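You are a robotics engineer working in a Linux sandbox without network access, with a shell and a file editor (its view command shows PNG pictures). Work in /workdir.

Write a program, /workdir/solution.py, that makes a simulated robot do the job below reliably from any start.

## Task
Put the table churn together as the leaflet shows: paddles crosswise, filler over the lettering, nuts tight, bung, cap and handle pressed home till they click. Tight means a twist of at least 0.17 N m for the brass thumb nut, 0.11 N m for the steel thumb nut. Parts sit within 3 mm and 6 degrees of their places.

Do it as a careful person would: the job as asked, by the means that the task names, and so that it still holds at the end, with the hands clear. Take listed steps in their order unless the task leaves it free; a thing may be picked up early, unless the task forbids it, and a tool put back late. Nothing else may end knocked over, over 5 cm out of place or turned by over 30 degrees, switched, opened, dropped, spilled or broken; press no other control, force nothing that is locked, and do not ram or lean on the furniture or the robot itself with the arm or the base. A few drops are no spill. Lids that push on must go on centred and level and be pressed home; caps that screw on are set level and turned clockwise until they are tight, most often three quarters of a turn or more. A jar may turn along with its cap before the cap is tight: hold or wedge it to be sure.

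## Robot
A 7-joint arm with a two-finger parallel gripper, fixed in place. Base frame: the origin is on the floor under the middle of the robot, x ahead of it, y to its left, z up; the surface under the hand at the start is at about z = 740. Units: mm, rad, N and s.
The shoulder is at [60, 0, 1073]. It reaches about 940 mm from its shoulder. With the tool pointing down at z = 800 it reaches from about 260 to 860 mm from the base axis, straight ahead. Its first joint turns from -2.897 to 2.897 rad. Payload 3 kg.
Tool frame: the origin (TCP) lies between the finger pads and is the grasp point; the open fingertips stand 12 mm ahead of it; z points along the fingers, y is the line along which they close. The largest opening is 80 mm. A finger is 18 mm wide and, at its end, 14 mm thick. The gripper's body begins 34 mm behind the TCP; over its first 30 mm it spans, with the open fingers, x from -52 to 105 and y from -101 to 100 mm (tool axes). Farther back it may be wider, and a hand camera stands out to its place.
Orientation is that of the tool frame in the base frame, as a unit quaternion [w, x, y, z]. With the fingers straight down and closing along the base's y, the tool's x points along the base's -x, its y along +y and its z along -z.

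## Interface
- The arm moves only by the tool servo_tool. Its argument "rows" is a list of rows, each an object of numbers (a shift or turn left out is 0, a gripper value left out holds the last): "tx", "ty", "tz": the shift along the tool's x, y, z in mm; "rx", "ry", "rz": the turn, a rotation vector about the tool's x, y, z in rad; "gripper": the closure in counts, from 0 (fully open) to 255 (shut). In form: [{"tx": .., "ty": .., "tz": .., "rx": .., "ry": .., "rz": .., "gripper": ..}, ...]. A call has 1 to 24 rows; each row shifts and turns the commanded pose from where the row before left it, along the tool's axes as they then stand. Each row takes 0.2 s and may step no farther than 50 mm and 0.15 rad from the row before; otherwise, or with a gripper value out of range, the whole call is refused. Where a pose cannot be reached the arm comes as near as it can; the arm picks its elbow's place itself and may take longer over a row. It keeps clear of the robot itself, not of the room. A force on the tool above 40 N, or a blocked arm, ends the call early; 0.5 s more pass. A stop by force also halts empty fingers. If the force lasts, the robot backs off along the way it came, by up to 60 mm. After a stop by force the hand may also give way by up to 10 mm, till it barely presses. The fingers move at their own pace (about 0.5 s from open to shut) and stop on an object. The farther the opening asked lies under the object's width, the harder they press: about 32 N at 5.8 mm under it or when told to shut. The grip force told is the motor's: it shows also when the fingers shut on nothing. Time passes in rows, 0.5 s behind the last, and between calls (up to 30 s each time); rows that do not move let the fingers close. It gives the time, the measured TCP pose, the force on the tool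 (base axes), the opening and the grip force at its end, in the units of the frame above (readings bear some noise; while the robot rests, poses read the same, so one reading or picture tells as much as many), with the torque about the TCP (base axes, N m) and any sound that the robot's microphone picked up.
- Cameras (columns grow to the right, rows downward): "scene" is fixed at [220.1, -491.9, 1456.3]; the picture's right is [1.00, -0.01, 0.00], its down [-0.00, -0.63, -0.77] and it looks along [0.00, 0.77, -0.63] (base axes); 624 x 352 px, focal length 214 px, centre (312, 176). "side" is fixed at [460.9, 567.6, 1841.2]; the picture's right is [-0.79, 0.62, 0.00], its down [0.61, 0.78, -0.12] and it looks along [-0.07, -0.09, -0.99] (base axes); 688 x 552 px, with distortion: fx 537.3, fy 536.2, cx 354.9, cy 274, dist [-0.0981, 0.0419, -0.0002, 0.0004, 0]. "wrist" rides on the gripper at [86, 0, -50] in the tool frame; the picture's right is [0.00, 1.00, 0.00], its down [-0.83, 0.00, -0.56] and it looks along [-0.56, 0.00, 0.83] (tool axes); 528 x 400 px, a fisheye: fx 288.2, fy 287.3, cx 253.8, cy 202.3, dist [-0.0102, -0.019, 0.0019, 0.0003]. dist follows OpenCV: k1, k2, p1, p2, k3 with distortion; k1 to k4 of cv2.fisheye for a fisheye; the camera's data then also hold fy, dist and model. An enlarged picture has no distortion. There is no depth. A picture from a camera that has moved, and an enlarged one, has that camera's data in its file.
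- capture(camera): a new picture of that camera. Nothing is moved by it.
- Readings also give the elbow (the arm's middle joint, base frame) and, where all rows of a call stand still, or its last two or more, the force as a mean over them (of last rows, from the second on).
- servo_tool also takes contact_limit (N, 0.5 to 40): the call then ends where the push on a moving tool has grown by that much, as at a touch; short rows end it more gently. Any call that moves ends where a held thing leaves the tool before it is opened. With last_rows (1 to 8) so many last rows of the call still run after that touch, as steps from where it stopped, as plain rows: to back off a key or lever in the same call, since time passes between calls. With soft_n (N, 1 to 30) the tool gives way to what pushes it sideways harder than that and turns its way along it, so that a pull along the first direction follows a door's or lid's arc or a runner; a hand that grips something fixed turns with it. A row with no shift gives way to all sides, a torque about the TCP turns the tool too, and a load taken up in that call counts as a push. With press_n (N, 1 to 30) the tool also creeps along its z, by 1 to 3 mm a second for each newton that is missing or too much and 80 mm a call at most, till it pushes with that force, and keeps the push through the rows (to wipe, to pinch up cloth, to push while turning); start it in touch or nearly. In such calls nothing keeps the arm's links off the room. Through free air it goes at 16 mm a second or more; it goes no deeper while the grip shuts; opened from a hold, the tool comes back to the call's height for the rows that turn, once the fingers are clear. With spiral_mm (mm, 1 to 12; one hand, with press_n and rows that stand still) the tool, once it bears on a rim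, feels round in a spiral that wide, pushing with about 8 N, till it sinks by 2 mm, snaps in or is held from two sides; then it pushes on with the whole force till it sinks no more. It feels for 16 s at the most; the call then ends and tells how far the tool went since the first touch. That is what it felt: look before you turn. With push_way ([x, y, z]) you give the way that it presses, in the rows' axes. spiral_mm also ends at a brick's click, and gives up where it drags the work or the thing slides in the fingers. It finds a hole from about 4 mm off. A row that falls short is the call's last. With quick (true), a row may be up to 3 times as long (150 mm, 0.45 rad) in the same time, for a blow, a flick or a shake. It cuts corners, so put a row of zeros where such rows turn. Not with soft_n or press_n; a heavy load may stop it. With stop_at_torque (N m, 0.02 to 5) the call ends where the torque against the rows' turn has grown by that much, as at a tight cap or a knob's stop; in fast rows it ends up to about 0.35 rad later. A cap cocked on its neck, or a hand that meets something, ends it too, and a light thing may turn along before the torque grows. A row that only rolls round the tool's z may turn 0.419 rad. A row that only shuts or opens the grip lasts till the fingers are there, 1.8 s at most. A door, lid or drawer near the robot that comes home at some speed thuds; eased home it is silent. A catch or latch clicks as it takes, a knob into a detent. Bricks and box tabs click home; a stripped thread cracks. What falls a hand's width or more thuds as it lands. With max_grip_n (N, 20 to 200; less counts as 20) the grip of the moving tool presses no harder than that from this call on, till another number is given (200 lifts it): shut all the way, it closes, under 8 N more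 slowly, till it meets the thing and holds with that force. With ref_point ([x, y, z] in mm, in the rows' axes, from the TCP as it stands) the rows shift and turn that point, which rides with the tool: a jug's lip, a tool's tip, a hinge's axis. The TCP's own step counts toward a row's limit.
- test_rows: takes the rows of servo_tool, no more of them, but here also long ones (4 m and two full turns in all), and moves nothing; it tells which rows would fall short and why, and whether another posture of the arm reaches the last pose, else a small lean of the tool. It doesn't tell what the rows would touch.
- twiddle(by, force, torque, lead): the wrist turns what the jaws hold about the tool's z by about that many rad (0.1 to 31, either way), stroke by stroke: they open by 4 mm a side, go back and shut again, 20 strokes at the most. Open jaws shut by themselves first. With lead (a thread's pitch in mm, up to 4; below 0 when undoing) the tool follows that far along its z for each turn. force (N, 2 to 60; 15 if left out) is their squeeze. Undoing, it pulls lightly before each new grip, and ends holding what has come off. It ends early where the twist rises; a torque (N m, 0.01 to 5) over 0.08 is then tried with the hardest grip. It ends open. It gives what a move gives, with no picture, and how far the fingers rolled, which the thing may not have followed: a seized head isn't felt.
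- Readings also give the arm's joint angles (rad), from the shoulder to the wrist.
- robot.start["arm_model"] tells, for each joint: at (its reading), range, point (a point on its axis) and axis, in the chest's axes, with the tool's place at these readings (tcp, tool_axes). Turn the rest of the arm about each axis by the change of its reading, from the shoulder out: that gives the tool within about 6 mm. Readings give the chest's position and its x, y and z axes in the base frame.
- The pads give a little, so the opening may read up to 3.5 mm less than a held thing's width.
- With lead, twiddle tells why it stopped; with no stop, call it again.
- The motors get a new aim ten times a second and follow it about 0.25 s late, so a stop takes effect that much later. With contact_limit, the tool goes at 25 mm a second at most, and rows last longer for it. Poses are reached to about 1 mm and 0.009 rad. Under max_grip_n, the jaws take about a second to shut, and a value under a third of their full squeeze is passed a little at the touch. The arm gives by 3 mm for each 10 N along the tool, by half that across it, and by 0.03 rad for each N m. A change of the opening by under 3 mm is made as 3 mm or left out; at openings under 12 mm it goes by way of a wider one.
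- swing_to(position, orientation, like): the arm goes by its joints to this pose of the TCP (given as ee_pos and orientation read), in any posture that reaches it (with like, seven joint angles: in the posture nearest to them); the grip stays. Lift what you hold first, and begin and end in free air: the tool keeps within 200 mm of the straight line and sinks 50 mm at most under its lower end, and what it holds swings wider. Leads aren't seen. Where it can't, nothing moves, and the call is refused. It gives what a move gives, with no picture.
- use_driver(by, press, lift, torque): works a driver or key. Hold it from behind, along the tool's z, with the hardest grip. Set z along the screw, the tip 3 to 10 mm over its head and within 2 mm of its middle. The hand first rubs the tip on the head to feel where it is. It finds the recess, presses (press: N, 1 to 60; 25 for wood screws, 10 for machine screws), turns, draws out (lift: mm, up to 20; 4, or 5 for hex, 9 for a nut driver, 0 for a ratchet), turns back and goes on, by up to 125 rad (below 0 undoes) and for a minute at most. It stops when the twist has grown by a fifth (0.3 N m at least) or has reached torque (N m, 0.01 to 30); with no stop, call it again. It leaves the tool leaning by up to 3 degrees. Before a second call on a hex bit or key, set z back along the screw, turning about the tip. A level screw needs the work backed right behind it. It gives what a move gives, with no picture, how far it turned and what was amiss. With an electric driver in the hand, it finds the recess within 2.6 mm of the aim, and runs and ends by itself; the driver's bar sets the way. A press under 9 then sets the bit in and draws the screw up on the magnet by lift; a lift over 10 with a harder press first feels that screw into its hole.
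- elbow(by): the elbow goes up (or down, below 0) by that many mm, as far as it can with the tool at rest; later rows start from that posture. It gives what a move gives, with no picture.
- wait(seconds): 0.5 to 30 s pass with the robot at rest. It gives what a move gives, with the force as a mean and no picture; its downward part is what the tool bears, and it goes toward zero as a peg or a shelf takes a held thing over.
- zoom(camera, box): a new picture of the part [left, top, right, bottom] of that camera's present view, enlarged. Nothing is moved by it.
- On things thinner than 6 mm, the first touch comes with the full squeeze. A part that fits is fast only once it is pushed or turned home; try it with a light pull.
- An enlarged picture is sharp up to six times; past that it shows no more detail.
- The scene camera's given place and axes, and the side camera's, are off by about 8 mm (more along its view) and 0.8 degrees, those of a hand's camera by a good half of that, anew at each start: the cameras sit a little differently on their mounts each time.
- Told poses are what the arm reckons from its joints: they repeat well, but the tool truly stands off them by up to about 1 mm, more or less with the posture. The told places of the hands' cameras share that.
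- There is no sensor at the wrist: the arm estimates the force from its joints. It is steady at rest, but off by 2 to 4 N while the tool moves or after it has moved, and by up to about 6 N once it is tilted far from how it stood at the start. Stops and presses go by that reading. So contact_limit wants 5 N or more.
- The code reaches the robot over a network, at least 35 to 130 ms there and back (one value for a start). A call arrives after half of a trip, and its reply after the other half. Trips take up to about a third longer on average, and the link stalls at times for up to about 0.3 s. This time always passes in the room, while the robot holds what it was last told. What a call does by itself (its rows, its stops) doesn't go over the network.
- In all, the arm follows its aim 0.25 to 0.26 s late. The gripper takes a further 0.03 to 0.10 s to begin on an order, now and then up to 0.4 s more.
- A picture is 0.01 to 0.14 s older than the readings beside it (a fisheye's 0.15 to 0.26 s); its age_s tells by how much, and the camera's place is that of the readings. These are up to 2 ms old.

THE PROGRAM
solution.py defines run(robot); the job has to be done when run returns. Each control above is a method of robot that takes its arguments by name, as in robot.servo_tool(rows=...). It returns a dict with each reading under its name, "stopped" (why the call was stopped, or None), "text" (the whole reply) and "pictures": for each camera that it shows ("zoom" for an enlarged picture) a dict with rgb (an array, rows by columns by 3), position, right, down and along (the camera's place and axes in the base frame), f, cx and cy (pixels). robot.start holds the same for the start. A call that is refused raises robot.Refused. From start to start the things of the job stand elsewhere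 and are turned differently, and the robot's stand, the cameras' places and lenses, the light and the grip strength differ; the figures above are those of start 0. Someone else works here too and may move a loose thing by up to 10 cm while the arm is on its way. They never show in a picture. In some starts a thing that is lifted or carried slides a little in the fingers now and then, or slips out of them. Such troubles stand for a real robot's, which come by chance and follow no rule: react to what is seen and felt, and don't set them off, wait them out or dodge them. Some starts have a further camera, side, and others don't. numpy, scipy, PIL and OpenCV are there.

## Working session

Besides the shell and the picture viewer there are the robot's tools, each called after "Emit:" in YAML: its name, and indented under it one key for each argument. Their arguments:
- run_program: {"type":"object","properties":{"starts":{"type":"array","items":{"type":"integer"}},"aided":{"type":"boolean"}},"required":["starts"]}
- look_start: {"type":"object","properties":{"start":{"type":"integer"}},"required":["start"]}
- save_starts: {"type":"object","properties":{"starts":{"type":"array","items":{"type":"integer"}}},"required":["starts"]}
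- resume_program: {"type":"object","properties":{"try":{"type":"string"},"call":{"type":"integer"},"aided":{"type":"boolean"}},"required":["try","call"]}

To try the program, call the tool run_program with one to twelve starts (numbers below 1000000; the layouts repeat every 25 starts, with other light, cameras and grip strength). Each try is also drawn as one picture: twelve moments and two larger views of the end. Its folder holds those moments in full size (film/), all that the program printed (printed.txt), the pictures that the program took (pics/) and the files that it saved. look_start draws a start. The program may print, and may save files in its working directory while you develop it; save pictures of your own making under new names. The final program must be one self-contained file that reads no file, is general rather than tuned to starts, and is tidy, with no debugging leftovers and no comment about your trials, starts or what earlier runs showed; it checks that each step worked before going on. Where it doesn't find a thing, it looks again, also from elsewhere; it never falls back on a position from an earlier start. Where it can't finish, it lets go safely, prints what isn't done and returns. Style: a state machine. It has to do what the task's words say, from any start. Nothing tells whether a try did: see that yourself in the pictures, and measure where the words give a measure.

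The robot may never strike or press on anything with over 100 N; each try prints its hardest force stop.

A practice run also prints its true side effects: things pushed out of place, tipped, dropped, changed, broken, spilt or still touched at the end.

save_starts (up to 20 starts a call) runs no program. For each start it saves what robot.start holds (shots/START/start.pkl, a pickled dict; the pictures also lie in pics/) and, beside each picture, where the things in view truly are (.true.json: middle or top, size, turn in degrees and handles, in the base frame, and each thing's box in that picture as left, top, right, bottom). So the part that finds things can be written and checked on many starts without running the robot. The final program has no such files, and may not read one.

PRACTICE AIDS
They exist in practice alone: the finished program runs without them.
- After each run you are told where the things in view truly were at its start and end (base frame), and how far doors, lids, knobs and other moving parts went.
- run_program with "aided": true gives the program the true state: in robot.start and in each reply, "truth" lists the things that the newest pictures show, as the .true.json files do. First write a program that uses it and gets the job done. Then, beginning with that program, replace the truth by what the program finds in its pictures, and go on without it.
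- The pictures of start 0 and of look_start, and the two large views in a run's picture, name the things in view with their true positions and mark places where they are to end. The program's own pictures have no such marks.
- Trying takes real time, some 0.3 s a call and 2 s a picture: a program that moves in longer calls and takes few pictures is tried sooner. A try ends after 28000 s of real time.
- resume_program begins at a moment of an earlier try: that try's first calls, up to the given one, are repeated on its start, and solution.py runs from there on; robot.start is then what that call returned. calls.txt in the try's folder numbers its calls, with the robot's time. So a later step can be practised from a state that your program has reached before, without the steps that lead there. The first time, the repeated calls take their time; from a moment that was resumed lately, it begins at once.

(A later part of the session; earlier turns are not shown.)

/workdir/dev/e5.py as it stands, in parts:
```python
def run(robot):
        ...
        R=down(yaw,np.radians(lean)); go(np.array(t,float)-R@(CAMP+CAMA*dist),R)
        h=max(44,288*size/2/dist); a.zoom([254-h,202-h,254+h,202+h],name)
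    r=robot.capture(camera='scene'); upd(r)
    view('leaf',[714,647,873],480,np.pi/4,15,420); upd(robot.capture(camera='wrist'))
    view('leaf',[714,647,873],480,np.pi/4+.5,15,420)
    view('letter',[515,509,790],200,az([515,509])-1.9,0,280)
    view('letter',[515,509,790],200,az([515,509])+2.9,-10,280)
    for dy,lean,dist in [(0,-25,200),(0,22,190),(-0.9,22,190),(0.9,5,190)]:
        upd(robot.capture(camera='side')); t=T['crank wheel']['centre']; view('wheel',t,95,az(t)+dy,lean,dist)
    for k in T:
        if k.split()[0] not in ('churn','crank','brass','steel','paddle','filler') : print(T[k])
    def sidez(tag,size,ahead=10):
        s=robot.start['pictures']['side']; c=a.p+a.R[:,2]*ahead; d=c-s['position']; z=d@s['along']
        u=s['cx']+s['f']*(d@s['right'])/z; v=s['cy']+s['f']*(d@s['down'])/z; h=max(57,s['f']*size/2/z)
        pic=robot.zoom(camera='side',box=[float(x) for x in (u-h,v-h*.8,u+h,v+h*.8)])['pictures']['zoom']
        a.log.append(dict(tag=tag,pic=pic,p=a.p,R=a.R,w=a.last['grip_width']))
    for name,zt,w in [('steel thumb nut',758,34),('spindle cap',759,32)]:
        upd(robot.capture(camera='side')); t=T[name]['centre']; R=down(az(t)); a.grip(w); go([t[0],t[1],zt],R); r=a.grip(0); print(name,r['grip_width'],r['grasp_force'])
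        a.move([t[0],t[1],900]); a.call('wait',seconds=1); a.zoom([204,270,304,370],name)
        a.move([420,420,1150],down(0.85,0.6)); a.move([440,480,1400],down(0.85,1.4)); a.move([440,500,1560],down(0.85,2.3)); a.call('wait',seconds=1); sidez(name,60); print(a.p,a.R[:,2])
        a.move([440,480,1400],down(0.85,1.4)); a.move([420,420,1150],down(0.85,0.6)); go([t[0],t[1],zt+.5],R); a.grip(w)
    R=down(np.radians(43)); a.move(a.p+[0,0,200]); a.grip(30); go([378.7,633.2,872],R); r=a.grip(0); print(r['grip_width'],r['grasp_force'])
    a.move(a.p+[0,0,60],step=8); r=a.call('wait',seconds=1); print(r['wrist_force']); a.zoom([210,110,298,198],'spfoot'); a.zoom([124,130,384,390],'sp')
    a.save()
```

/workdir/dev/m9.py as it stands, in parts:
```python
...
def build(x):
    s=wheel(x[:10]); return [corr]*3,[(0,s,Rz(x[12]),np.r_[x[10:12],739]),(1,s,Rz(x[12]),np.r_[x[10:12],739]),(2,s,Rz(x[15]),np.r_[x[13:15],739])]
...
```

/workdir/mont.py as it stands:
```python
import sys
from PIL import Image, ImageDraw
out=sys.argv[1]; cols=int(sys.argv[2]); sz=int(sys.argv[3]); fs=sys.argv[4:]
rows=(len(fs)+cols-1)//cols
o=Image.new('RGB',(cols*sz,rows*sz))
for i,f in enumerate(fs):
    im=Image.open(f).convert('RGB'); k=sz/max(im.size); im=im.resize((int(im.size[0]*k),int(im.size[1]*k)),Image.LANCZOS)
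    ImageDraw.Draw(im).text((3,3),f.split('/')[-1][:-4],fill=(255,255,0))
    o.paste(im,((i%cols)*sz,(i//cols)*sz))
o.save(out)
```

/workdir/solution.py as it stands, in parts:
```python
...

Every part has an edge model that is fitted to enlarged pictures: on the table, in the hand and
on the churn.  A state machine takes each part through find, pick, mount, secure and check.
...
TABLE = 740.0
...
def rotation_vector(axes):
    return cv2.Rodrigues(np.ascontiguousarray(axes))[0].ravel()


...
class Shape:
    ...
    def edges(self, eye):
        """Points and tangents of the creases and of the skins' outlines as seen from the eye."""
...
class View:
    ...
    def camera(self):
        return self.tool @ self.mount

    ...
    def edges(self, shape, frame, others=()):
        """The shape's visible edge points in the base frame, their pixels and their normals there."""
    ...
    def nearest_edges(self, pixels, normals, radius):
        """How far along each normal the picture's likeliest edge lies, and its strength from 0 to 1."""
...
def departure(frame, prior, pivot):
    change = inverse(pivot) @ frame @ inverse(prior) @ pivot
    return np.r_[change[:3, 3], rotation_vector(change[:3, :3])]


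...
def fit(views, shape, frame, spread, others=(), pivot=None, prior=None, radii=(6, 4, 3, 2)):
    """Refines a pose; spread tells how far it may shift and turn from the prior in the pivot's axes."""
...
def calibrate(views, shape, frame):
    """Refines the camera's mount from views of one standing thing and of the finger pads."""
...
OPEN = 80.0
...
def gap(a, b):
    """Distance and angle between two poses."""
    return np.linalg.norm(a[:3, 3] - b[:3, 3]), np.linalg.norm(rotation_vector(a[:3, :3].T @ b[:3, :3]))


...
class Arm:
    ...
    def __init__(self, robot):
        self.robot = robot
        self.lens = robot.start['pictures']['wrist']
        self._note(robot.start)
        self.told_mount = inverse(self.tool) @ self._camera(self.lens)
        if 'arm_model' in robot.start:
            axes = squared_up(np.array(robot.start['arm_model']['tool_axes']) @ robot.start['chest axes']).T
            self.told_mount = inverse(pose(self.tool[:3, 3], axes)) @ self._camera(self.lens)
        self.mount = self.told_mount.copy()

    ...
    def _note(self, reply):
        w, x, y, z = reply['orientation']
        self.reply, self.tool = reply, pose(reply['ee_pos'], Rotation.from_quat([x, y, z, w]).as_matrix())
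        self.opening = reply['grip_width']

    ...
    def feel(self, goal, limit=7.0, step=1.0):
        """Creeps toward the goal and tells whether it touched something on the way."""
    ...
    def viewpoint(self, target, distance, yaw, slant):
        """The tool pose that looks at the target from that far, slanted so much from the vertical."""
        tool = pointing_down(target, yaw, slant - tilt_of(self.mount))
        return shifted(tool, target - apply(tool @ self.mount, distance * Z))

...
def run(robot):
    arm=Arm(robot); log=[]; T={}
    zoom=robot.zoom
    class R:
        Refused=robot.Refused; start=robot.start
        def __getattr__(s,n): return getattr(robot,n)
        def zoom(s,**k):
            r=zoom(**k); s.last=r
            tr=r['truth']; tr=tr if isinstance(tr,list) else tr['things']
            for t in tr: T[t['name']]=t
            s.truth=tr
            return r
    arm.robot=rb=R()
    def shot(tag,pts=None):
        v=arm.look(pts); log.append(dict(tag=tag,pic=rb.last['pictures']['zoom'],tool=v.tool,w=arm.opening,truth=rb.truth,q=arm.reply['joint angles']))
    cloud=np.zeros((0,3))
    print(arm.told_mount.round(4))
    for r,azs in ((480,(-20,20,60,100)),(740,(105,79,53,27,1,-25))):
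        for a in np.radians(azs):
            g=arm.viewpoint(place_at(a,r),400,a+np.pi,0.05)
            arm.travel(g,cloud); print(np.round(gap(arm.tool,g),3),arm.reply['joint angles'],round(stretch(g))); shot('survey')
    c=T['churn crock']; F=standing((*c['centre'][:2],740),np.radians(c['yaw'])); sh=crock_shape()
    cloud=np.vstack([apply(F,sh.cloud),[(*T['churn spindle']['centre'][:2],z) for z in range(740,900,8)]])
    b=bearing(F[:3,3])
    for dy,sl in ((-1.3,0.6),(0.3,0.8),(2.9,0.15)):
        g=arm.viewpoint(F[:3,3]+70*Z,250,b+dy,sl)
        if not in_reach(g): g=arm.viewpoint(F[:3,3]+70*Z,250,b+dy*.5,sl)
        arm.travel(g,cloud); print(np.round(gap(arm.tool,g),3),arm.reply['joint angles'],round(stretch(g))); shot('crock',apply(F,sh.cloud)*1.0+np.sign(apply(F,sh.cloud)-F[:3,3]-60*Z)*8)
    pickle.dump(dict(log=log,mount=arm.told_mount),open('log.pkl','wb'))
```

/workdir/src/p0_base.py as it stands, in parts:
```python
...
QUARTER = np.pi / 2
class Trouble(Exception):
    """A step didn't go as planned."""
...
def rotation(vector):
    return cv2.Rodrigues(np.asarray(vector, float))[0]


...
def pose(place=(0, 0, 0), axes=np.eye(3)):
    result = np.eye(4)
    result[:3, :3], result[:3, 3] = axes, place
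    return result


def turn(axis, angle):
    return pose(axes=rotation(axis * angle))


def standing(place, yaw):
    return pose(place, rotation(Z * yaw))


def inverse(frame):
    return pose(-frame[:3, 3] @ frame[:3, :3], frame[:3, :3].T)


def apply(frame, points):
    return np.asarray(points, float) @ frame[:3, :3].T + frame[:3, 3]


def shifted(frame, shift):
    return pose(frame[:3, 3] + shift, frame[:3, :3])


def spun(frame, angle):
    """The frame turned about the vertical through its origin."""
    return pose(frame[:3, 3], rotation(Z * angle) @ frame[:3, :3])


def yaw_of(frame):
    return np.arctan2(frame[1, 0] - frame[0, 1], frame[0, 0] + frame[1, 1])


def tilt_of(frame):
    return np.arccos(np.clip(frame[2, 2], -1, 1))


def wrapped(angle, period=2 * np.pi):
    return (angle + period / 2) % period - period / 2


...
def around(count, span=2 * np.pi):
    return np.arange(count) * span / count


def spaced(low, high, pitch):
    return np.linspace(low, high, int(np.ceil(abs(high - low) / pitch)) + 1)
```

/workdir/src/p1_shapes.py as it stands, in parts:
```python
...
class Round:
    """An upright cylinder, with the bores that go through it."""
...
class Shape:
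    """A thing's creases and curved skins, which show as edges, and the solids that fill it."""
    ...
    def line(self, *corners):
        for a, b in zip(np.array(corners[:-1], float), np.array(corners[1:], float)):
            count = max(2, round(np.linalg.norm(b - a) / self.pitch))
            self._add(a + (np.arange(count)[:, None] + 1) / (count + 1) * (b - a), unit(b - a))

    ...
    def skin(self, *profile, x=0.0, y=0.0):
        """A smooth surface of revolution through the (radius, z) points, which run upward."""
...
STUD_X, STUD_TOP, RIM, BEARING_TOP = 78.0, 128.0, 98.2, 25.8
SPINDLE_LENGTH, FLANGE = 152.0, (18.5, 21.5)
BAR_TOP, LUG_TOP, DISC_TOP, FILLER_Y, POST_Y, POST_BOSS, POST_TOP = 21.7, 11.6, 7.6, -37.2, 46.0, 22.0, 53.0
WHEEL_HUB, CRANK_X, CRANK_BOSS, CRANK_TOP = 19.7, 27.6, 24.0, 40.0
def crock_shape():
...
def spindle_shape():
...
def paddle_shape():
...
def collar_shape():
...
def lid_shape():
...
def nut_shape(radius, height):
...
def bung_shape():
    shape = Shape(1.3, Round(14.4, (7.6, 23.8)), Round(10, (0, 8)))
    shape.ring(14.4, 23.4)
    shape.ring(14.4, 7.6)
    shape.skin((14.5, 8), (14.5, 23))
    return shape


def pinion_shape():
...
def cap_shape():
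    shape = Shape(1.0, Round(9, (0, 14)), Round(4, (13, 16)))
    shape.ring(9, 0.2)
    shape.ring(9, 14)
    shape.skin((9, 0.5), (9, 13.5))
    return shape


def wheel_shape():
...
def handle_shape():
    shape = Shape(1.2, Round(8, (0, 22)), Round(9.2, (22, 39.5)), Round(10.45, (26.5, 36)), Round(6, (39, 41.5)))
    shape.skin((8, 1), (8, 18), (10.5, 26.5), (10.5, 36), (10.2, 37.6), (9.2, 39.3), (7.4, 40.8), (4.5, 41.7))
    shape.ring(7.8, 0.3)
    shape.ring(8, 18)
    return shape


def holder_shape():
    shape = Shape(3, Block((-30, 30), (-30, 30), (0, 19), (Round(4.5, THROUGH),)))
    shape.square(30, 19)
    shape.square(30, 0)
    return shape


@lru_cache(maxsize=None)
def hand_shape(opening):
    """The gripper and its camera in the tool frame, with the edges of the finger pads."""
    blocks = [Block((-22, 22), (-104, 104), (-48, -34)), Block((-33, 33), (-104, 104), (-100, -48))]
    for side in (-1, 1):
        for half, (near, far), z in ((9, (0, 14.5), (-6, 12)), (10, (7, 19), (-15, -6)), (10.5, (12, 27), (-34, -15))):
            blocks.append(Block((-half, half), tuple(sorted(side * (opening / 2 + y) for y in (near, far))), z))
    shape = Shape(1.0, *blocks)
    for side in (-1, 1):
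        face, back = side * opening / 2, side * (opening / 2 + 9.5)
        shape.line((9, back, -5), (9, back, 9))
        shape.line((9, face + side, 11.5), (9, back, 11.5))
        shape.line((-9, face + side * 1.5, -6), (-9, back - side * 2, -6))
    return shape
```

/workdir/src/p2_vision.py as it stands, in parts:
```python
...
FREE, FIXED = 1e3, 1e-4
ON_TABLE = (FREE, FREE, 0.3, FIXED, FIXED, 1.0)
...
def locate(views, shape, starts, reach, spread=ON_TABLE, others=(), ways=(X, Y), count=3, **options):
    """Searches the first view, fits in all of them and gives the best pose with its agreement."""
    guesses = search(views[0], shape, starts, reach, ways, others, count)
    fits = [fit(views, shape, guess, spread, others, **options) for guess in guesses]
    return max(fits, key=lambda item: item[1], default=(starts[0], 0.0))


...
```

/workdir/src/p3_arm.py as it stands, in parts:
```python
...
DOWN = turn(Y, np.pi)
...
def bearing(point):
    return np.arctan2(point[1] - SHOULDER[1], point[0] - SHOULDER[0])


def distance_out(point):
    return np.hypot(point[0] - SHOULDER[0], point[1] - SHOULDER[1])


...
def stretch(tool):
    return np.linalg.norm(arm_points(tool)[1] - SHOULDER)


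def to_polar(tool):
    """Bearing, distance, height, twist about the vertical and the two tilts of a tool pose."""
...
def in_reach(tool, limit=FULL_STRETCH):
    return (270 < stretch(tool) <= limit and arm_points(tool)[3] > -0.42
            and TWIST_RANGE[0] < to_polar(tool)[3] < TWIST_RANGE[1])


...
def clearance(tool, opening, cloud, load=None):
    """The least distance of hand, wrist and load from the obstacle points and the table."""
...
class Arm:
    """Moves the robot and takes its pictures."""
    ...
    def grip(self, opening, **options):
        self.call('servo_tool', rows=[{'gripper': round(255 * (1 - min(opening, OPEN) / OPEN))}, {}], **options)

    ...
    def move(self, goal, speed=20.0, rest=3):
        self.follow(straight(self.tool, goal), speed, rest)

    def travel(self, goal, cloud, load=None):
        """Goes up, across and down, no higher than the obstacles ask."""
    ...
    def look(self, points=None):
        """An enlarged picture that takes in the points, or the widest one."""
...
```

```bash
cd /workdir/src && python3 - <<'E'
s=open('p1_shapes.py').read()
s=s.replace("""        shape.line((9, back, -5), (9, back, 9))
        shape.line((9, face + side, 11.5), (9, back, 11.5))
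        shape.line((-9, face + side * 1.5, -6), (-9, back - side * 2, -6))
""","""        shape.line((9, back, -4), (9, back, 8))
        shape.line((9, face + side, 9.8), (9, back, 9.8))
        shape.line((-9, face + side * 1.5, -4.8), (-9, back - side * 2, -4.8))
""").replace("((9, (0, 14.5), (-6, 12)), (10, (7, 19), (-15, -6)),","((9, (0, 14.5), (-5, 12)), (10, (7, 19), (-15, -5)),")
s=s.replace('''@lru_cache(maxsize=None)
def hand_shape''','''def stud_shape():
    shape = Shape(0.8, Round(2.95, (-16, -0.7)))
    shape.skin((2.95, -14), (2.95, -1.5))
    return shape


@lru_cache(maxsize=None)
def hand_shape''')
open('p1_shapes.py','w').write(s)
E
cat > p4_parts.py <<'E'
# ---------------------------------------------------------------- the parts and the leaflet's steps

@dataclass(eq=False)
class Kind:
    """A sort of part and how it is gripped: the tool's point lies at grip, in the part's axes."""
    name: str
    shape: Shape
    symmetry: int = 0       # how often it matches itself in a turn; 0 if it is round
    width: float = 0.0      # between the fingers
    grip: tuple = (0, 0)    # (x, z)
    grip_turns: int = 24    # how many ways round the fingers may take it

    def turns(self, count):
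        """So many turns to the full circle, as far as they differ for this kind."""
        return around(max(1, count // self.symmetry), 2 * np.pi / self.symmetry) if self.symmetry else np.zeros(1)


CROCK = Kind('crock', crock_shape(), 2)
HOLDER = Kind('spindle holder', holder_shape(), 4)
SPINDLE = Kind('spindle', spindle_shape(), 4, 10, (0, 128), 4)
PADDLE = Kind('paddle', paddle_shape(), 2, 24, (0, 22), 2)
COLLAR = Kind('collar', collar_shape(), 0, 25.8, (0, 15))
LID = Kind('lid', lid_shape(), 1, 26, (30, 21.5), 2)
BRASS_NUT = Kind('brass nut', nut_shape(11.2, 14), 0, 22, (0, 21.5))
BUNG = Kind('bung', bung_shape(), 0, 29, (0, 27))
PINION = Kind('pinion', pinion_shape(), 4, 21, (0, 22))
CAP = Kind('cap', cap_shape(), 0, 18, (0, 16))
WHEEL = Kind('wheel', wheel_shape(), 1, 20, (0, 21), 2)
STEEL_NUT = Kind('steel nut', nut_shape(10.5, 12), 0, 20.5, (0, 16))
HANDLE = Kind('handle', handle_shape(), 0, 21, (0, 36))
STUD = stud_shape()


@dataclass(eq=False)
class Thing:
    kind: Kind
    frame: np.ndarray
    mounted: bool = False

    @property
    def place(self):
        return self.frame[:3, 3]

    @property
    def cloud(self):
        return apply(self.frame, self.kind.shape.cloud)


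class Finish(Enum):
    REST = auto()       # set down on its seat
    SLIDE = auto()      # let go on the spindle, to slide down to its seat
    PRESS = auto()      # pressed home till it clicks
    SCREW = auto()      # turned till it is tight


@dataclass
class Step:
    """A part goes to its seat on a base; it meets peg or hole at the height entry, both in the base's axes."""
    name: str
    kind: Kind
    base: Kind
    seat: tuple
    entry: float
    finish: Finish = Finish.REST
    torque: float = 0.0


FOOT = BEARING_TOP - FLANGE[0]
STEPS = (
    Step('spindle', SPINDLE, CROCK, (0, 0, FOOT), BEARING_TOP),
    Step('first paddle', PADDLE, SPINDLE, (0, 0, FLANGE[1]), SPINDLE_LENGTH, Finish.SLIDE),
    Step('collar', COLLAR, SPINDLE, (0, 0, FLANGE[1] + 24), SPINDLE_LENGTH, Finish.SLIDE),
    Step('second paddle', PADDLE, SPINDLE, (0, 0, FLANGE[1] + 38), SPINDLE_LENGTH, Finish.SLIDE),
    Step('lid', LID, CROCK, (0, 0, RIM), FOOT + SPINDLE_LENGTH),
    Step('first brass nut', BRASS_NUT, LID, (STUD_X, 0, LUG_TOP), STUD_TOP - RIM, Finish.SCREW, 0.17),
    Step('second brass nut', BRASS_NUT, LID, (-STUD_X, 0, LUG_TOP), STUD_TOP - RIM, Finish.SCREW, 0.17),
    Step('bung', BUNG, LID, (0, FILLER_Y, 0), DISC_TOP, Finish.PRESS),
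    Step('pinion', PINION, SPINDLE, (0, 0, RIM + BAR_TOP - FOOT), SPINDLE_LENGTH),
    Step('cap', CAP, SPINDLE, (0, 0, 139.5), SPINDLE_LENGTH, Finish.PRESS),
    Step('wheel', WHEEL, LID, (0, POST_Y, POST_BOSS), POST_TOP),
    Step('steel nut', STEEL_NUT, LID, (0, POST_Y, POST_BOSS + WHEEL_HUB), POST_TOP, Finish.SCREW, 0.11),
    Step('handle', HANDLE, WHEEL, (CRANK_X, 0, CRANK_BOSS), CRANK_TOP, Finish.PRESS),
)


E
cat > p6_job.py <<'E'
# ---------------------------------------------------------------- the job

class State(Enum):
    SURVEY = auto()
    STUDY_CROCK = auto()
    NEXT_STEP = auto()
    FIND = auto()
    RESTAGE = auto()
    PICK = auto()
    MOUNT = auto()
    SECURE = auto()
    CHECK = auto()
    RECOVER = auto()
    FINISH = auto()
    END = auto()


SURE = 0.42     # the agreement from which a fit is believed
PLAY = 9.0      # how much wider than a part the fingers open
HOVER = 45.0


def backed_off(tool, distance):
    return shifted(tool, -distance * tool[:3, 2])


def box_round(point, half):
    return point + half * np.array([(a, b, c) for a in (-1, 1) for b in (-1, 1) for c in (-1, 1)])


def outline(shape, frame, margin):
    points = apply(frame, shape.cloud)
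    return np.vstack([points + sign * margin * way for way in (X, Y) for sign in (-1, 1)])


class Job:
    def __init__(self, robot):
        self.arm = Arm(robot)
        self.things = []
        self.index = 0          # of the step in hand
        self.part = None        # the thing that this step mounts
        self.held = None        # its pose in the tool frame while it is gripped
        self.grasp = None
        self.attempts = 0

    def run(self, state=State.SURVEY):
        while state is not State.END:
            try:
                state = getattr(self, state.name.lower())()
            except Trouble as trouble:
                print(f'{self.step.name}: {trouble}')
                state = State.RECOVER

    # ------------------------------------------------------------ what is known

    @property
    def step(self):
        return STEPS[min(self.index, len(STEPS) - 1)]

    def on_churn(self, kind):
        return next((t for t in self.things if t.mounted and t.kind is kind), None)

    def cloud(self, *without):
        return np.vstack([t.cloud for t in self.things if t not in without and not (t is self.part and self.held is not None)])

    def in_the_way(self, thing):
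        """The other things near enough to hide some of this one."""
        return [(t.kind.shape, self.arm.tool @ self.held if t is self.part and self.held is not None else t.frame)
                for t in self.things if t is not thing and (t is self.part or np.linalg.norm(t.place - thing.place) < 250)]

    # ------------------------------------------------------------ choosing poses

    def go(self, goal):
        self.arm.travel(goal, self.cloud(), None if self.held is None else apply(self.held, self.part.kind.shape.cloud))

    @staticmethod
    def awkwardness(tool):
        return 4 * abs(to_polar(tool)[3] - 0.4) + 0.4 * max(0, stretch(tool) - 670) + 40 * tilt_of(tool @ DOWN)

    def ranked(self, tools, opening, cloud, rise=HOVER, least=2.5):
        """The poses that the hand can reach and leave backward without touching anything, best first."""
        costs = []
        for index, tool in enumerate(tools):
            if in_reach(tool) and in_reach(backed_off(tool, rise)):
                room = min(clearance(backed_off(tool, back), opening, cloud) for back in spaced(0, rise, 25))
                if room >= least:
                    costs.append((self.awkwardness(tool) + 3 * max(0, 12 - room), index))
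        return [tools[index] for _, index in sorted(costs)]

    def seats(self):
        """The poses in which the step's part may sit on the churn."""
        step = self.step
        base = self.on_churn(step.base).frame
        seat = standing(apply(base, step.seat), yaw_of(base))
        if step.kind is PADDLE and self.on_churn(PADDLE):
            along = yaw_of(self.on_churn(PADDLE).frame) + QUARTER
            return [spun(seat, wrapped(along - yaw_of(base), QUARTER) * 0 + QUARTER * round((along - yaw_of(base)) / QUARTER) + a) for a in around(2)]
        return [spun(seat, a) for a in around({PADDLE: 4, PINION: 4, LID: 1}.get(step.kind, 24))]

    def mounting_poses(self, held):
        step = self.step
        depth = max(step.seat[2], step.entry - step.kind.grip[1] - 29) if step.finish is Finish.SLIDE else step.seat[2]
        tools = [shifted(seat, (depth - step.seat[2]) * Z) @ inverse(held) for seat in self.seats()]
        around_it = [t for t in self.things if t.kind is SPINDLE and step.base is SPINDLE]
        return self.ranked(tools, step.kind.width + PLAY, self.cloud(self.part, *around_it), step.entry - depth + 10, 1.0)

    def upright_grasp(self):
        """The best grip from straight above that also serves to mount the part, if there is one."""
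        kind, frame = self.part.kind, self.part.frame
        if tilt_of(frame) > 0.15:
            return None
        tools = [frame @ pose((x, 0, kind.grip[1])) @ turn(Z, a) @ DOWN
                 for x in {kind.grip[0], -kind.grip[0]} for a in around(kind.grip_turns)]
        if kind is LID:
            tools = [t for t in tools if (inverse(t) @ frame)[0, 3] > 0]
        if kind is WHEEL:
            tools = [t for t in tools if (inverse(t) @ frame)[0, 0] < 0]
        return next((tool for tool in self.ranked(tools, kind.width + PLAY, self.cloud(self.part))
                     if self.mounting_poses(inverse(tool) @ frame)), None)

    # ------------------------------------------------------------ measuring

    def measure_loose(self, thing, views, reach=7.0):
        """Fits a thing that lies near where it was last seen."""
        kind, others = thing.kind, self.in_the_way(thing)
        if kind is SPINDLE:
            return self.measure_spindle(thing, views, reach)
        turning = kind.symmetry or tilt_of(thing.frame) > 0.5
        starts = [spun(thing.frame, a) for a in (np.linspace(-0.16, 0.16, 5) if turning else (0,))]
        frame, agreed = locate(views, kind.shape, starts, reach, (*ON_TABLE[:5], 1.0 if turning else FIXED), others)
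        if agreed >= SURE:
            thing.frame = frame
        return agreed >= SURE

    def measure_spindle(self, spindle, views, reach):
        """Fits the spindle, which leans and turns about its foot in holder or bearing."""
        foot = pose(apply(spindle.frame, (0, 0, 12)))
        upright = standing(spindle.place, yaw_of(spindle.frame))
        shape, others = SPINDLE.shape, self.in_the_way(spindle)
        leans = spaced(-0.07, 0.07, 0.012) if not self.on_churn(LID) else spaced(-0.024, 0.024, 0.012)
        starts = [foot @ pose(axes=rotation((a, b, 0))) @ inverse(foot) @ spun(upright, c)
                  for a in leans for b in leans for c in SPINDLE.turns(24)]
        frame, agreed = locate(views, shape, starts, 1.0, (1, 1, 0.5, 0.05, 0.05, 1.0), others, count=5, pivot=foot)
        if agreed >= SURE:
            spindle.frame = frame
        return agreed >= SURE

    def measure_held(self):
        """Fits the part between the fingers."""
        kind, tool = self.part.kind, self.arm.tool
        view = self.arm.look(outline(kind.shape, tool @ self.held, 5))
        tool = view.tool
        prior = tool @ self.held
        starts = [tool @ turn(Y, a) @ self.held for a in (0, -0.06, 0.06, -0.14, 0.14)]
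        spin = 0.1 if kind.symmetry else FIXED
        frame, agreed = locate([view], kind.shape, starts, 3.0, (0.6, 0.6, 1.0, 0.015, 0.05, spin), (),
                               (tool[:3, 1], tool[:3, 2]), pivot=tool, prior=prior)
        if agreed >= SURE:
            self.held = inverse(tool) @ frame
        return agreed >= SURE

    def measure_churn(self, views, reach=6.0):
        """Fits the churn by its lid or crock and moves all that is mounted along with it."""
        body = self.on_churn(LID) or self.on_churn(CROCK)
        starts = [spun(body.frame, a) for a in np.linspace(-0.08, 0.08, 5)]
        frame, agreed = locate(views, body.kind.shape, starts, reach, (FREE, FREE, 1.0, 0.002, 0.002, 1.0), self.in_the_way(body))
        if agreed < SURE:
            return False
        change = frame @ inverse(body.frame)
        for thing in self.things:
            if thing.mounted:
                thing.frame = change @ thing.frame
        return True

    # ------------------------------------------------------------ states

    def next_step(self):
        if self.index == len(STEPS):
            return State.FINISH
        self.attempts = 0
        return State.FIND

    def find(self):
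        loose = [t for t in self.things if t.kind is self.step.kind and not t.mounted]
        self.part = min(loose, key=lambda t: distance_out(t.place))
        self.grasp = self.upright_grasp()
        return State.RESTAGE if self.grasp is None else State.PICK

    def take(self, grasp):
        """Looks at the part from over the grasp, grips it and lifts it."""
        part, arm = self.part, self.arm
        relative = inverse(part.frame) @ grasp
        arm.grip(part.kind.width + PLAY)
        self.go(backed_off(grasp, HOVER))
        if not self.measure_loose(part, [arm.look(outline(part.kind.shape, part.frame, 10))]):
            raise Trouble('the part is not where it was seen')
        grasp = part.frame @ relative
        arm.move(backed_off(grasp, 25), rest=1)
        arm.move(grasp, speed=8)
        held = inverse(arm.tool) @ part.frame
        arm.grip(0)
        if not -4 < arm.opening - part.kind.width < 1.5:
            raise Trouble(f'the fingers closed to {arm.opening} mm')
        self.held = held
        arm.move(shifted(arm.tool, 30 * (part.frame[:3, 2] if part.kind is SPINDLE else Z)), speed=8, rest=1)

    def pick(self):
        self.take(self.grasp)
        return State.MOUNT

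    def sight(self, tool):
        """Measures the held part and its seat from both sides of the pose from which it will go on."""
        step, arm, views = self.step, self.arm, []
        base = self.on_churn(step.base)
        peg = apply(base.frame, (*step.seat[:2], step.entry))
        body = self.on_churn(LID) or self.on_churn(CROCK)
        height = peg[2] + 18 - (tool @ self.held)[2, 3]
        if step.kind is SPINDLE:
            height += 95
        for side in (-1, 1):
            self.go(shifted(tool, height * Z + side * (75 if step.kind is LID else 30) * tool[:3, 1]))
            if side < 0 and not self.measure_held():
                raise Trouble('the part is not seen between the fingers')
            top = apply(body.frame, (0, 0, RIM if body.kind is CROCK else BAR_TOP))
            views.append(arm.look(np.vstack([box_round(peg, 22), box_round(top, (50, 50, 5))])))
        if not self.measure_churn(views):
            raise Trouble('the churn is not where it was seen')
        if SPINDLE in (step.base, ) or step.kind is LID:
            if not self.measure_spindle(self.on_churn(SPINDLE), views, 3):
                raise Trouble('the spindle is not seen')
        return views

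    def mount(self):
        raise NotImplementedError


def run(robot):
    Job(robot).run()
E
```

```text
(no output)
```

```bash
cd /workdir/src && python3 - <<'E'
s=open('p6_job.py').read()
s=s.replace('''    def mount(self):
        raise NotImplementedError
''','''    def way_in(self, views):
        """The part's poses from just over its peg or hole to where the fingers leave it."""
        step, now = self.step, self.arm.tool @ self.held
        seat = min(self.seats(), key=lambda frame: gap(frame, now)[1])
        if not step.kind.symmetry or step.kind in (SPINDLE, WHEEL):
            seat = standing(seat[:3, 3], yaw_of(now))
        if step.kind is BRASS_NUT:
            lid, rise = self.on_churn(LID), (step.entry - step.seat[2]) * Z
            stud, _ = fit(views, STUD, shifted(seat, rise), (0.6, 0.6, FIXED, FIXED, FIXED, FIXED), [(LID.shape, lid.frame)])
            seat = shifted(stud, -rise)
        if SPINDLE is not step.base and step.kind is not LID:
            return [shifted(seat, (step.entry - step.seat[2] + 3) * Z), seat]
        spindle, crock = self.on_churn(SPINDLE).frame, self.on_churn(CROCK).frame
        on_axis = [standing(apply(spindle, z * Z), yaw_of(seat)) for z in (SPINDLE_LENGTH + 3, 131)]
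        if step.finish is Finish.PRESS:
            return [on_axis[0], seat]
        if step.finish is Finish.SLIDE:
            seat = standing(apply(crock, (FOOT + step.entry - step.kind.grip[1] - 29) * Z), yaw_of(seat))
        return [*on_axis, shifted(seat, (on_axis[1][2, 3] - seat[2, 3] - 2) * Z), seat]

    def mount(self):
        step, arm = self.step, self.arm
        tools = self.mounting_poses(self.held)
        if not tools:
            raise Trouble('the seat is out of reach')
        first, *rest = [frame @ inverse(self.held) for frame in self.way_in(self.sight(tools[0]))]
        arm.move(shifted(first, max(arm.tool[2, 3] - first[2, 3], 10) * Z), rest=1)
        arm.move(shifted(first, 6 * Z), speed=12)
        arm.move(first, speed=4)
        if step.finish is not Finish.SLIDE:
            rest[-1] = shifted(rest[-1], -5 * Z)
        for goal in rest:
            if arm.feel(goal):
                break
        return State.SECURE

    def let_go(self):
        self.part.frame = self.arm.tool @ self.held
        self.arm.grip(self.part.kind.width + PLAY)
        self.held = None

    def secure(self):
        step, arm, part = self.step, self.arm, self.part
        if step.finish is not Finish.SLIDE:
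            arm.move(shifted(arm.tool, 2 * Z), rest=0)
        self.let_go()
        seat = min(self.seats(), key=lambda frame: gap(frame, part.frame)[1])
        part.frame, part.mounted = standing(seat[:3, 3], yaw_of(part.frame)), True
        arm.move(shifted(arm.tool, 60 * Z), speed=12)
        return State.CHECK

    def check(self):
        self.index += 1
        return State.NEXT_STEP

    def recover(self):
        return State.END

    def finish(self):
        return State.END
''')
open('p6_job.py','w').write(s)
E
cat > /workdir/dev/dbg.py <<'E'
# ---- debugging harness (never part of the final program)
import pickle, sys, time, base64, traceback
KINDS={k.name:k for k in list(globals().values()) if isinstance(k,Kind)}
SHAPES={id(k.shape):n for n,k in KINDS.items()}; SHAPES[id(STUD)]='stud'
NAMES={'churn crock':'crock','churn spindle':'spindle','churn paddle':'paddle','paddle collar':'collar','churn lid':'lid','churn pinion':'pinion','crank wheel':'wheel','brass thumb nut':'brass nut','spindle cap':'cap','steel thumb nut':'steel nut','crank handle':'handle','filler bung':'bung','spindle holder':'spindle holder'}
class Spy:
    def __init__(s,robot,n0=0):
        s.r=robot; s.Refused=robot.Refused; s.start=robot.start; s.n=n0; s.truth=[]; s.views={}; s.fits=[]; s.marks=[]; s.quiet=False
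    def __getattr__(s,name):
        f=getattr(s.r,name)
        def g(**k):
            r=f(**k); s.n+=1
            if 'truth' in r: s.truth=r['truth'] if isinstance(r['truth'],list) else r['truth']['things']
            if 'ee_pos' in r:
                odd={a:b for a,b in k.items() if a!='rows'}; grip=[x['gripper'] for x in k.get('rows',[]) if 'gripper' in x]
                extra={a:b for a,b in r.items() if a not in ('stopped','text','time_s','ee_pos','orientation','wrist_force','moment','grip_width','grasp_force','joint angles','elbow','chest position','chest axes','pictures','truth',"joints allow a turn about the tool's z of") and 'mean' not in a}
                if odd or grip or r['stopped'] or extra:
                    print(f'   #{s.n} {name} {odd or ""} {grip or ""} p={r["ee_pos"]} F={r["wrist_force"]} M={r["moment"]} w={r["grip_width"]} {extra or ""} {(r["stopped"] or "")[:200]}')
            return r
        return g
def brief(T): return f'{T[:3,3].round(2)} yaw {np.degrees(yaw_of(T)):.1f} tilt {np.degrees(tilt_of(T)):.1f}'
def name_of(shape): return SHAPES.get(id(shape),'other')
def overlay(view,shape,T,others,text,name):
    im=np.uint8(view.image).copy(); P,uv,n=view.edges(shape,T,others)
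    if len(P):
        off,st=view.nearest_edges(uv,n,3)
        for p,o,s in zip(uv,off,st): cv2.circle(im,tuple(np.int32(p*16)),16,(0,90,255) if abs(o)<1.5 and s>.3 else (255,0,255),-1,cv2.LINE_AA,4)
    cv2.putText(im,text,(4,20),0,.6,(0,0,0),4); cv2.putText(im,text,(4,20),0,.6,(255,255,0),1); cv2.imwrite(name,im[...,::-1],[cv2.IMWRITE_JPEG_QUALITY,85])
_look,_locate=Arm.look,locate
def look_(self,points=None):
    v=_look(self,points); v.n=SPY.n; v.truth=SPY.truth
    SPY.views[v.n]=dict(f=v.focal,c=v.centre,tool=v.tool,w=self.opening,truth=SPY.truth,mount=v.mount.copy()); return v
Arm.look=look_
LOUD=[True]
def locate(views,shape,starts,reach,spread=ON_TABLE,others=(),*a,**k):
    t=time.process_time(); T,s=_locate(views,shape,starts,reach,spread,others,*a,**k)
    if LOUD[0] and not isinstance(views[0].n,str):
        print(f'   fit#{views[0].n} {name_of(shape)} {s:.2f} {brief(T)} ({time.process_time()-t:.1f}s)')
        SPY.fits.append(dict(views=[v.n for v in views],shape=name_of(shape),starts=starts,reach=reach,spread=spread,others=[(name_of(x),y) for x,y in others],a=a,k=k,T=T,s=s,mount=views[0].mount.copy()))
        for v in views[:2]: overlay(v,shape,T,others,f'{v.n} {name_of(shape)} {s:.2f}',f'f{v.n:04d}_{name_of(shape).split()[0]}.jpg')
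    return T,s
_held=Job.measure_held
def held_(self,*a):
    was=self.held; ok=_held(self,*a); print('   held',ok,brief(DOWN@self.held),'rot',rotation_vector((self.held@inverse(was))[:3,:3]).round(3),'moved',(self.held[:3,3]-was[:3,3]).round(2)); return ok
Job.measure_held=held_
def freeze(job):
    d={k:v for k,v in job.__dict__.items() if k not in ('arm','things','part')}
    return dict(d=d,things=[(t.kind.name,t.frame.tolist(),t.mounted) for t in job.things],part=job.things.index(job.part) if job.part in job.things else None,mount=job.arm.mount.tolist(),told=job.arm.told_mount.tolist(),tool=job.arm.tool.tolist(),opening=job.arm.opening,lens={k:(v if k!='rgb' else None) for k,v in job.arm.lens.items()})
def thaw(robot,st):
    job=Job.__new__(Job); arm=job.arm=Arm.__new__(Arm); arm.robot=robot; arm.lens=dict(st['lens'],rgb=np.zeros((400,528,3))); arm.mount=np.array(st['mount']); arm.told_mount=np.array(st['told']); arm.tool=np.array(st['tool']); arm.opening=st['opening']; arm.reply={}
    job.__dict__.update(st['d']); job.things=[Thing(KINDS[n],np.array(f),m) for n,f,m in st['things']]; job.part=None if st['part'] is None else job.things[st['part']]
    return job
def truth_frame(t):
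    kind=KINDS[NAMES[t['name']]]; c=np.array(t['centre']); yaw=np.radians(t['yaw'])
    if kind is HANDLE: F=standing(c,yaw)@turn(Y,-np.radians(t['tilt'])); return shifted(F,-21*F[:3,2])
    return standing((c[0],c[1],744.5 if kind is SPINDLE else TABLE),yaw)
def cheat_survey(self):
    seen={}
    for cam in ('side','scene'):
        SPY.capture(camera=cam)
        for t in SPY.truth: seen[(t['name'],tuple(t['centre']))]=t
    self.things=[Thing(KINDS[NAMES[t['name']]],truth_frame(t),t['name']=='churn crock') for t in seen.values() if t['name'] in NAMES]
    return State.STUDY_CROCK
def wrap_state(name):
    f=getattr(Job,name)
    def g(self):
        print(f'== {name} [{self.step.name}] call {SPY.n}'); SPY.marks.append(dict(n=SPY.n,state=name,step=self.index,blob=pickle.dumps(freeze(self))))
        if STOP and (self.index,name)==STOP: return State.END
        return f(self)
    setattr(Job,name,g)
RESUME=None; STOP=None
def run(robot):
    global SPY
    for s in State:
        if hasattr(Job,s.name.lower()): wrap_state(s.name.lower())
    try:
        if RESUME:
            n,state,blob=RESUME; SPY=Spy(robot,n); job=thaw(SPY,pickle.loads(base64.b64decode(blob))); job.run(State[state.upper()])
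        else:
            SPY=Spy(robot); job=Job(SPY); job.run()
    except Exception: print(traceback.format_exc()[-1500:])
    pickle.dump(dict(views=SPY.views,fits=SPY.fits,marks=SPY.marks),open('log.pkl','wb'))
E
cat > /workdir/dev/build.py <<'E'
# build.py [extra files] [resume=RUN:STEP:STATE[:k]] [stop=STEP:STATE]
import glob,sys,pickle,base64
src=''.join(open(f).read() for f in sorted(glob.glob('/workdir/src/p[0-9]_*.py'))).rstrip()+'\n'
for extra in sys.argv[1:]:
    if extra.startswith('resume='):
        run,step,state,*k=extra[7:].split(':'); run=glob.glob(f'/workdir/runs/{run}*')[0]
        m=[m for m in pickle.load(open(run+'/log.pkl','rb'))['marks'] if (m['step'],m['state'])==(int(step),state)][int(k[0]) if k else 0]
        src+=f"\nRESUME=({m['n']},{state!r},{base64.b64encode(m['blob'])!r})\n"; print('resume',run.split('/')[-1],'call',m['n'])
    elif extra.startswith('stop='):
        step,state=extra[5:].split(':'); src+=f"\nSTOP=({step},{state!r})\n"
    else: src+='\n\n'+open('/workdir/dev/'+extra).read()
open('/workdir/solution.py','w').write(src); compile(src,'solution.py','exec'); print(len(src.splitlines()),'lines')
E
cat > /workdir/dev/cheat.py <<'E'
Job.survey=cheat_survey
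E
cd /workdir/src && python3 - <<'E'
s=open('p6_job.py').read()
s=s.replace('''    def next_step(self):''','''    def study_crock(self):
        """Calibrates the camera on the fingers and the crock, and finds the side with the lettering."""
        arm, crock = self.arm, self.on_churn(CROCK)
        near = yaw_of(crock.frame) + QUARTER
        near += np.pi * (abs(wrapped(near - bearing(crock.place))) > QUARTER)
        views = []
        for yaw, slant in ((near, 0.9), (near + 1.9, 0.55), (near - 1.9, 0.2)):
            wish = lambda tool: abs(wrapped(yaw_of(tool @ DOWN) - yaw)) + abs(tilt_of(tool @ arm.mount @ DOWN) - slant)
            tools = [arm.viewpoint(crock.place + 60 * Z, 255, yaw + a, s) for a in around(18) for s in (0.2, 0.55, 0.9)]
            self.go(next(t for t in sorted(tools, key=wish) if self.ranked([t], OPEN, self.cloud(), 0, 25)))
            views.append(arm.look())
        fingers, _ = locate(views[:1], views[0].hand, [views[0].tool], 10, (FREE,) * 3 + (FIXED,) * 3, (), views[0].camera[:3, :2].T,
                            count=5, radii=(10, 8, 6, 4, 3, 2))
        arm.mount[:3, 3] -= apply(inverse(views[0].tool), fingers[:3, 3])
        starts = [spun(crock.frame, a) for a in np.linspace(-0.1, 0.1, 5)]
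        frame, _ = locate(views[-1:], CROCK.shape, starts, 14, others=self.in_the_way(crock))
        crock.frame, agreed, _ = calibrate(views, CROCK.shape, frame)
        print(agreed, _, arm.mount[:3, 3], departure(arm.mount, arm.told_mount, arm.told_mount), crock.place)
        if agreed < SURE:
            raise Trouble('the crock is not where it was seen')
        return State.NEXT_STEP

    def next_step(self):''')
open('p6_job.py','w').write(s)
E
cd /workdir/dev; python3 build.py dbg.py cheat.py stop=5:find
```

```text
1266 lines
```

Emit:
run_program:
  starts: [0]
  aided: true

```text
start 0: the program ran to its end; ended at 167 s after 79 calls; force stops 0; side effects: none; picture: runs/010_start0/film.png
truly, at the start (base frame, mm): churn crock middle [515.0, 509.0, 804.0], turned 175.0 degrees; churn spindle middle [382.0, 635.0, 821.0], turned -47.0 degrees; churn paddle middle [330.0, 786.0, 752.0], turned -46.0 degrees; churn paddle middle [176.0, 628.0, 752.0], turned 133.0 degrees; paddle collar middle [449.0, 331.0, 747.0], turned 157.0 degrees; churn lid middle [674.0, 219.0, 767.0], turned 151.0 degrees; churn pinion middle [321.0, 610.0, 750.0], turned 135.0 degrees; crank wheel middle [510.0, 284.0, 760.0], turned -122.0 degrees; brass thumb nut middle [329.0, 537.0, 747.0], turned -165.0 degrees; brass thumb nut middle [419.0, 373.0, 747.0], turned 63.0 degrees; spindle cap middle [255.0, 510.0, 748.0], turned -86.0 degrees; steel thumb nut middle [651.0, 56.0, 746.0], turned -98.0 degrees; crank handle middle [770.0, 379.0, 750.0], turned 174.0 degrees; filler bung middle [253.0, 424.0, 752.0], turned -74.0 degrees
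truly, at the end (base frame, mm): churn crock middle [515.0, 509.0, 804.0], turned 175.0 degrees; churn spindle middle [515.0, 509.0, 824.0], turned -19.0 degrees; churn paddle middle [330.0, 786.0, 752.0], turned -46.0 degrees; churn paddle middle [515.0, 509.0, 782.0], turned 71.0 degrees; paddle collar middle [514.0, 509.0, 801.0], turned 158.0 degrees; churn lid middle [674.0, 219.0, 767.0], turned 151.0 degrees; churn pinion middle [321.0, 610.0, 750.0], turned 135.0 degrees; crank wheel middle [510.0, 284.0, 760.0], turned -122.0 degrees; brass thumb nut middle [329.0, 537.0, 747.0], turned -165.0 degrees; brass thumb nut middle [419.0, 373.0, 747.0], turned 63.0 degrees; spindle cap middle [255.0, 510.0, 748.0], turned -86.0 degrees; steel thumb nut middle [651.0, 56.0, 746.0], turned -98.0 degrees; crank handle middle [770.0, 379.0, 750.0], turned 174.0 degrees; filler bung middle [253.0, 424.0, 752.0], turned -74.0 degrees; spindle holder middle [385.0, 637.0, 749.0], turned -62.0 degrees; table churn leaflet middle [714.0, 647.0, 873.0], turned -45.0 degrees
it#45 crock 0.50 [515.03 510.42 736.38] yaw 174.5 tilt 0.7 (0.3s)
   fit#45 spindle 0.52 [514.3  509.97 744.72] yaw -20.4 tilt 4.8 (3.5s)
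   #51 servo_tool {'contact_limit': 7.0}  p=[527.2, 509.9, 899.0] F=[0.8, 0.2, -1.2] M=[-0.08, 0.16, 0.18] w=22.6  
   #52 servo_tool {'contact_limit': 7.0}  p=[516.8, 509.1, 898.5] F=[1.0, 0.6, -0.7] M=[-0.13, 0.11, 0.05] w=22.6  
   #53 servo_tool {'contact_limit': 7.0}  p=[516.8, 509.2, 874.2] F=[0.6, 1.1, 2.0] M=[-0.23, 0.11, 0.13] w=22.6  
   #54 servo_tool {'contact_limit': 7.0}  p=[516.8, 509.6, 868.0] F=[0.1, 0.8, -0.6] M=[-0.07, -0.01, 0.11] w=22.6  
== secure [first paddle] call 54
   #55 servo_tool  [150] p=[516.8, 509.5, 868.0] F=[0.2, 0.7, -0.5] M=[-0.06, 0.0, 0.1] w=32.5  
== check [first paddle] call 56
== next_step [collar] call 56
== find [collar] call 56
== pick [collar] call 56
   #57 servo_tool  [144] p=[516.1, 509.4, 927.6] F=[-0.4, 0.2, -2.3] M=[-0.13, -0.11, 0.0] w=35.4  
   fit#60 collar 0.61 [447.48 333.23 738.72] yaw 157.0 tilt 0.0 (0.2s)
   #63 servo_tool  [255] p=[447.1, 334.0, 753.9] F=[-0.2, 0.0, 1.0] M=[0.11, 0.05, -0.04] w=24.6  
== mount [collar] call 64
   fit#67 collar 0.66 [543.74 502.83 912.87] yaw 159.7 tilt 2.7 (0.2s)
   held True [  0.48   2.39 -16.23] yaw 89.8 tilt 2.8 rot [ 0.007  0.048 -0.   ] moved [-1.01  2.93  1.25]
   fit#68 crock 0.57 [514.98 510.23 736.61] yaw 174.4 tilt 0.9 (0.3s)
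   fit#68 spindle 0.53 [514.54 509.91 744.76] yaw -19.3 tilt 1.2 (3.3s)
   #74 servo_tool {'contact_limit': 7.0}  p=[515.4, 510.3, 892.2] F=[-0.3, 0.3, 0.6] M=[-0.16, -0.1, -0.01] w=24.6  
   #75 servo_tool {'contact_limit': 7.0}  p=[515.4, 510.4, 891.1] F=[-0.4, 1.3, 0.0] M=[-0.35, -0.11, 0.08] w=24.6  
   #76 servo_tool {'contact_limit': 7.0}  p=[515.8, 509.7, 889.7] F=[0.1, 1.6, -0.9] M=[-0.27, -0.08, 0.11] w=24.6  
   #77 servo_tool {'contact_limit': 7.0}  p=[516.1, 510.7, 867.7] F=[0.6, 1.8, 0.8] M=[-0.22, -0.01, 0.22] w=24.6  
== secure [collar] call 77
   #78 servo_tool  [144] p=[516.1, 510.7, 867.8] F=[1.5, 2.1, 0.8] M=[-0.24, 0.03, 0.25] w=34.5  
== check [collar] call 79
== next_step [second paddle] call 79
== find [second paddle] call 79
Traceback (most recent call last):
  File "solution.py", line 1259, in run
    SPY=Spy(robot); job=Job(SPY); job.run()
                                  ~~~~~~~^^
  File "solution.py", line 908, in run
    state = getattr(self, state.name.lower())()
            ~~~~~~~^^^^^^^^^^^^^^^^^^^^^^^^^^
AttributeError: 'Job' object has no attribute 'restage'
```

```bash
cd /workdir/runs/010_start0; head -36 printed.txt | cut -c1-220; ls f0*; python3 ../../mont.py ../../pics/m.png 5 380 f0*.jpg
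```

```text
== survey [spindle] call 0
== study_crock [spindle] call 2
   fit#5 other 0.63 [505.83 408.87 935.14] yaw 85.8 tilt 162.6 (0.2s)
   fit#12 crock 0.60 [517.57 510.88 739.26] yaw 174.8 tilt 0.0 (0.2s)
0.5789383671882253 0.6232912537892245 [ 86.93140396   1.04979038 -53.09726408] [ 1.72864583e+00  1.44532903e+00 -3.18769358e+00  1.52182808e-02
 -1.48507277e-02 -2.10719675e-03] [514.41663511 509.58119037 737.08268553]
== next_step [spindle] call 12
== find [spindle] call 12
== pick [spindle] call 12
   #13 servo_tool  [194] p=[523.9, 505.7, 970.8] F=[-1.1, -0.8, -1.3] M=[0.12, -0.17, 0.16] w=18.6  
   fit#16 spindle 0.58 [384.34 636.66 744.15] yaw -47.1 tilt 3.2 (3.4s)
   #19 servo_tool  [255] p=[377.9, 636.0, 871.7] F=[0.0, 0.9, 0.6] M=[-0.29, 0.09, 0.13] w=9.9  
== mount [spindle] call 20
   fit#23 spindle 0.62 [542.49 501.81 875.11] yaw -21.7 tilt 1.2 (0.2s)
   held True [   1.41    0.75 -128.59] yaw -91.5 tilt 1.1 rot [ 0.015 -0.012  0.031] moved [-1.94  0.97  0.86]
   fit#24 crock 0.47 [515.14 509.22 736.66] yaw 174.6 tilt 0.4 (0.3s)
   #30 servo_tool {'contact_limit': 7.0}  p=[517.0, 509.3, 874.7] F=[-1.5, -0.7, 0.5] M=[-0.07, 0.17, 0.05] w=9.9 {'stopped in row 24': "the force on the tool changed by as much as was asked; the commanded pose now lies 
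== secure [spindle] call 30
   #32 servo_tool  [194] p=[517.7, 509.0, 876.7] F=[0.2, -0.1, -0.3] M=[-0.18, 0.16, -0.06] w=19.1  
== check [spindle] call 33
== next_step [first paddle] call 33
== find [first paddle] call 33
== pick [first paddle] call 33
   #34 servo_tool  [150] p=[517.1, 508.7, 936.2] F=[-1.2, 1.7, -2.0] M=[-0.19, -0.17, -0.05] w=33.1  
   fit#37 paddle 0.54 [173.33 626.85 739.62] yaw 132.3 tilt 0.0 (0.2s)
   #40 servo_tool  [255] p=[172.4, 626.7, 761.8] F=[0.7, 0.6, -0.1] M=[-0.1, 0.19, 0.01] w=22.6  
== mount [first paddle] call 41
   fit#44 paddle 0.67 [541.22 501.1  910.8 ] yaw 67.8 tilt 1.4 (0.2s)
   held True [  1.23   2.35 -24.3 ] yaw 0.1 tilt 1.3 rot [0.01  0.021 0.001] moved [-1.74  3.14  2.22]
   fit#45 crock 0.50 [515.03 510.42 736.38] yaw 174.5 tilt 0.7 (0.3s)
   fit#45 spindle 0.52 [514.3  509.97 744.72] yaw -20.4 tilt 4.8 (3.5s)
   #51 servo_tool {'contact_limit': 7.0}  p=[527.2, 509.9, 899.0] F=[0.8, 0.2, -1.2] M=[-0.08, 0.16, 0.18] w=22.6  
   #52 servo_tool {'contact_limit': 7.0}  p=[516.8, 509.1, 898.5] F=[1.0, 0.6, -0.7] M=[-0.13, 0.11, 0.05] w=22.6  
   #53 servo_tool {'contact_limit': 7.0}  p=[516.8, 509.2, 874.2] F=[0.6, 1.1, 2.0] M=[-0.23, 0.11, 0.13] w=22.6  
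   #54 servo_tool {'contact_limit': 7.0}  p=[516.8, 509.6, 868.0] F=[0.1, 0.8, -0.6] M=[-0.07, -0.01, 0.11] w=22.6  
== secure [first paddle] call 54
f0005_other.jpg
f0012_crock.jpg
f0016_spindle.jpg
f0023_spindle.jpg
f0024_crock.jpg
f0026_crock.jpg
f0037_paddle.jpg
f0044_paddle.jpg
f0045_crock.jpg
f0045_spindle.jpg
f0047_crock.jpg
f0047_spindle.jpg
f0060_collar.jpg
f0067_collar.jpg
f0068_crock.jpg
f0068_spindle.jpg
f0070_crock.jpg
f0070_spindle.jpg
```

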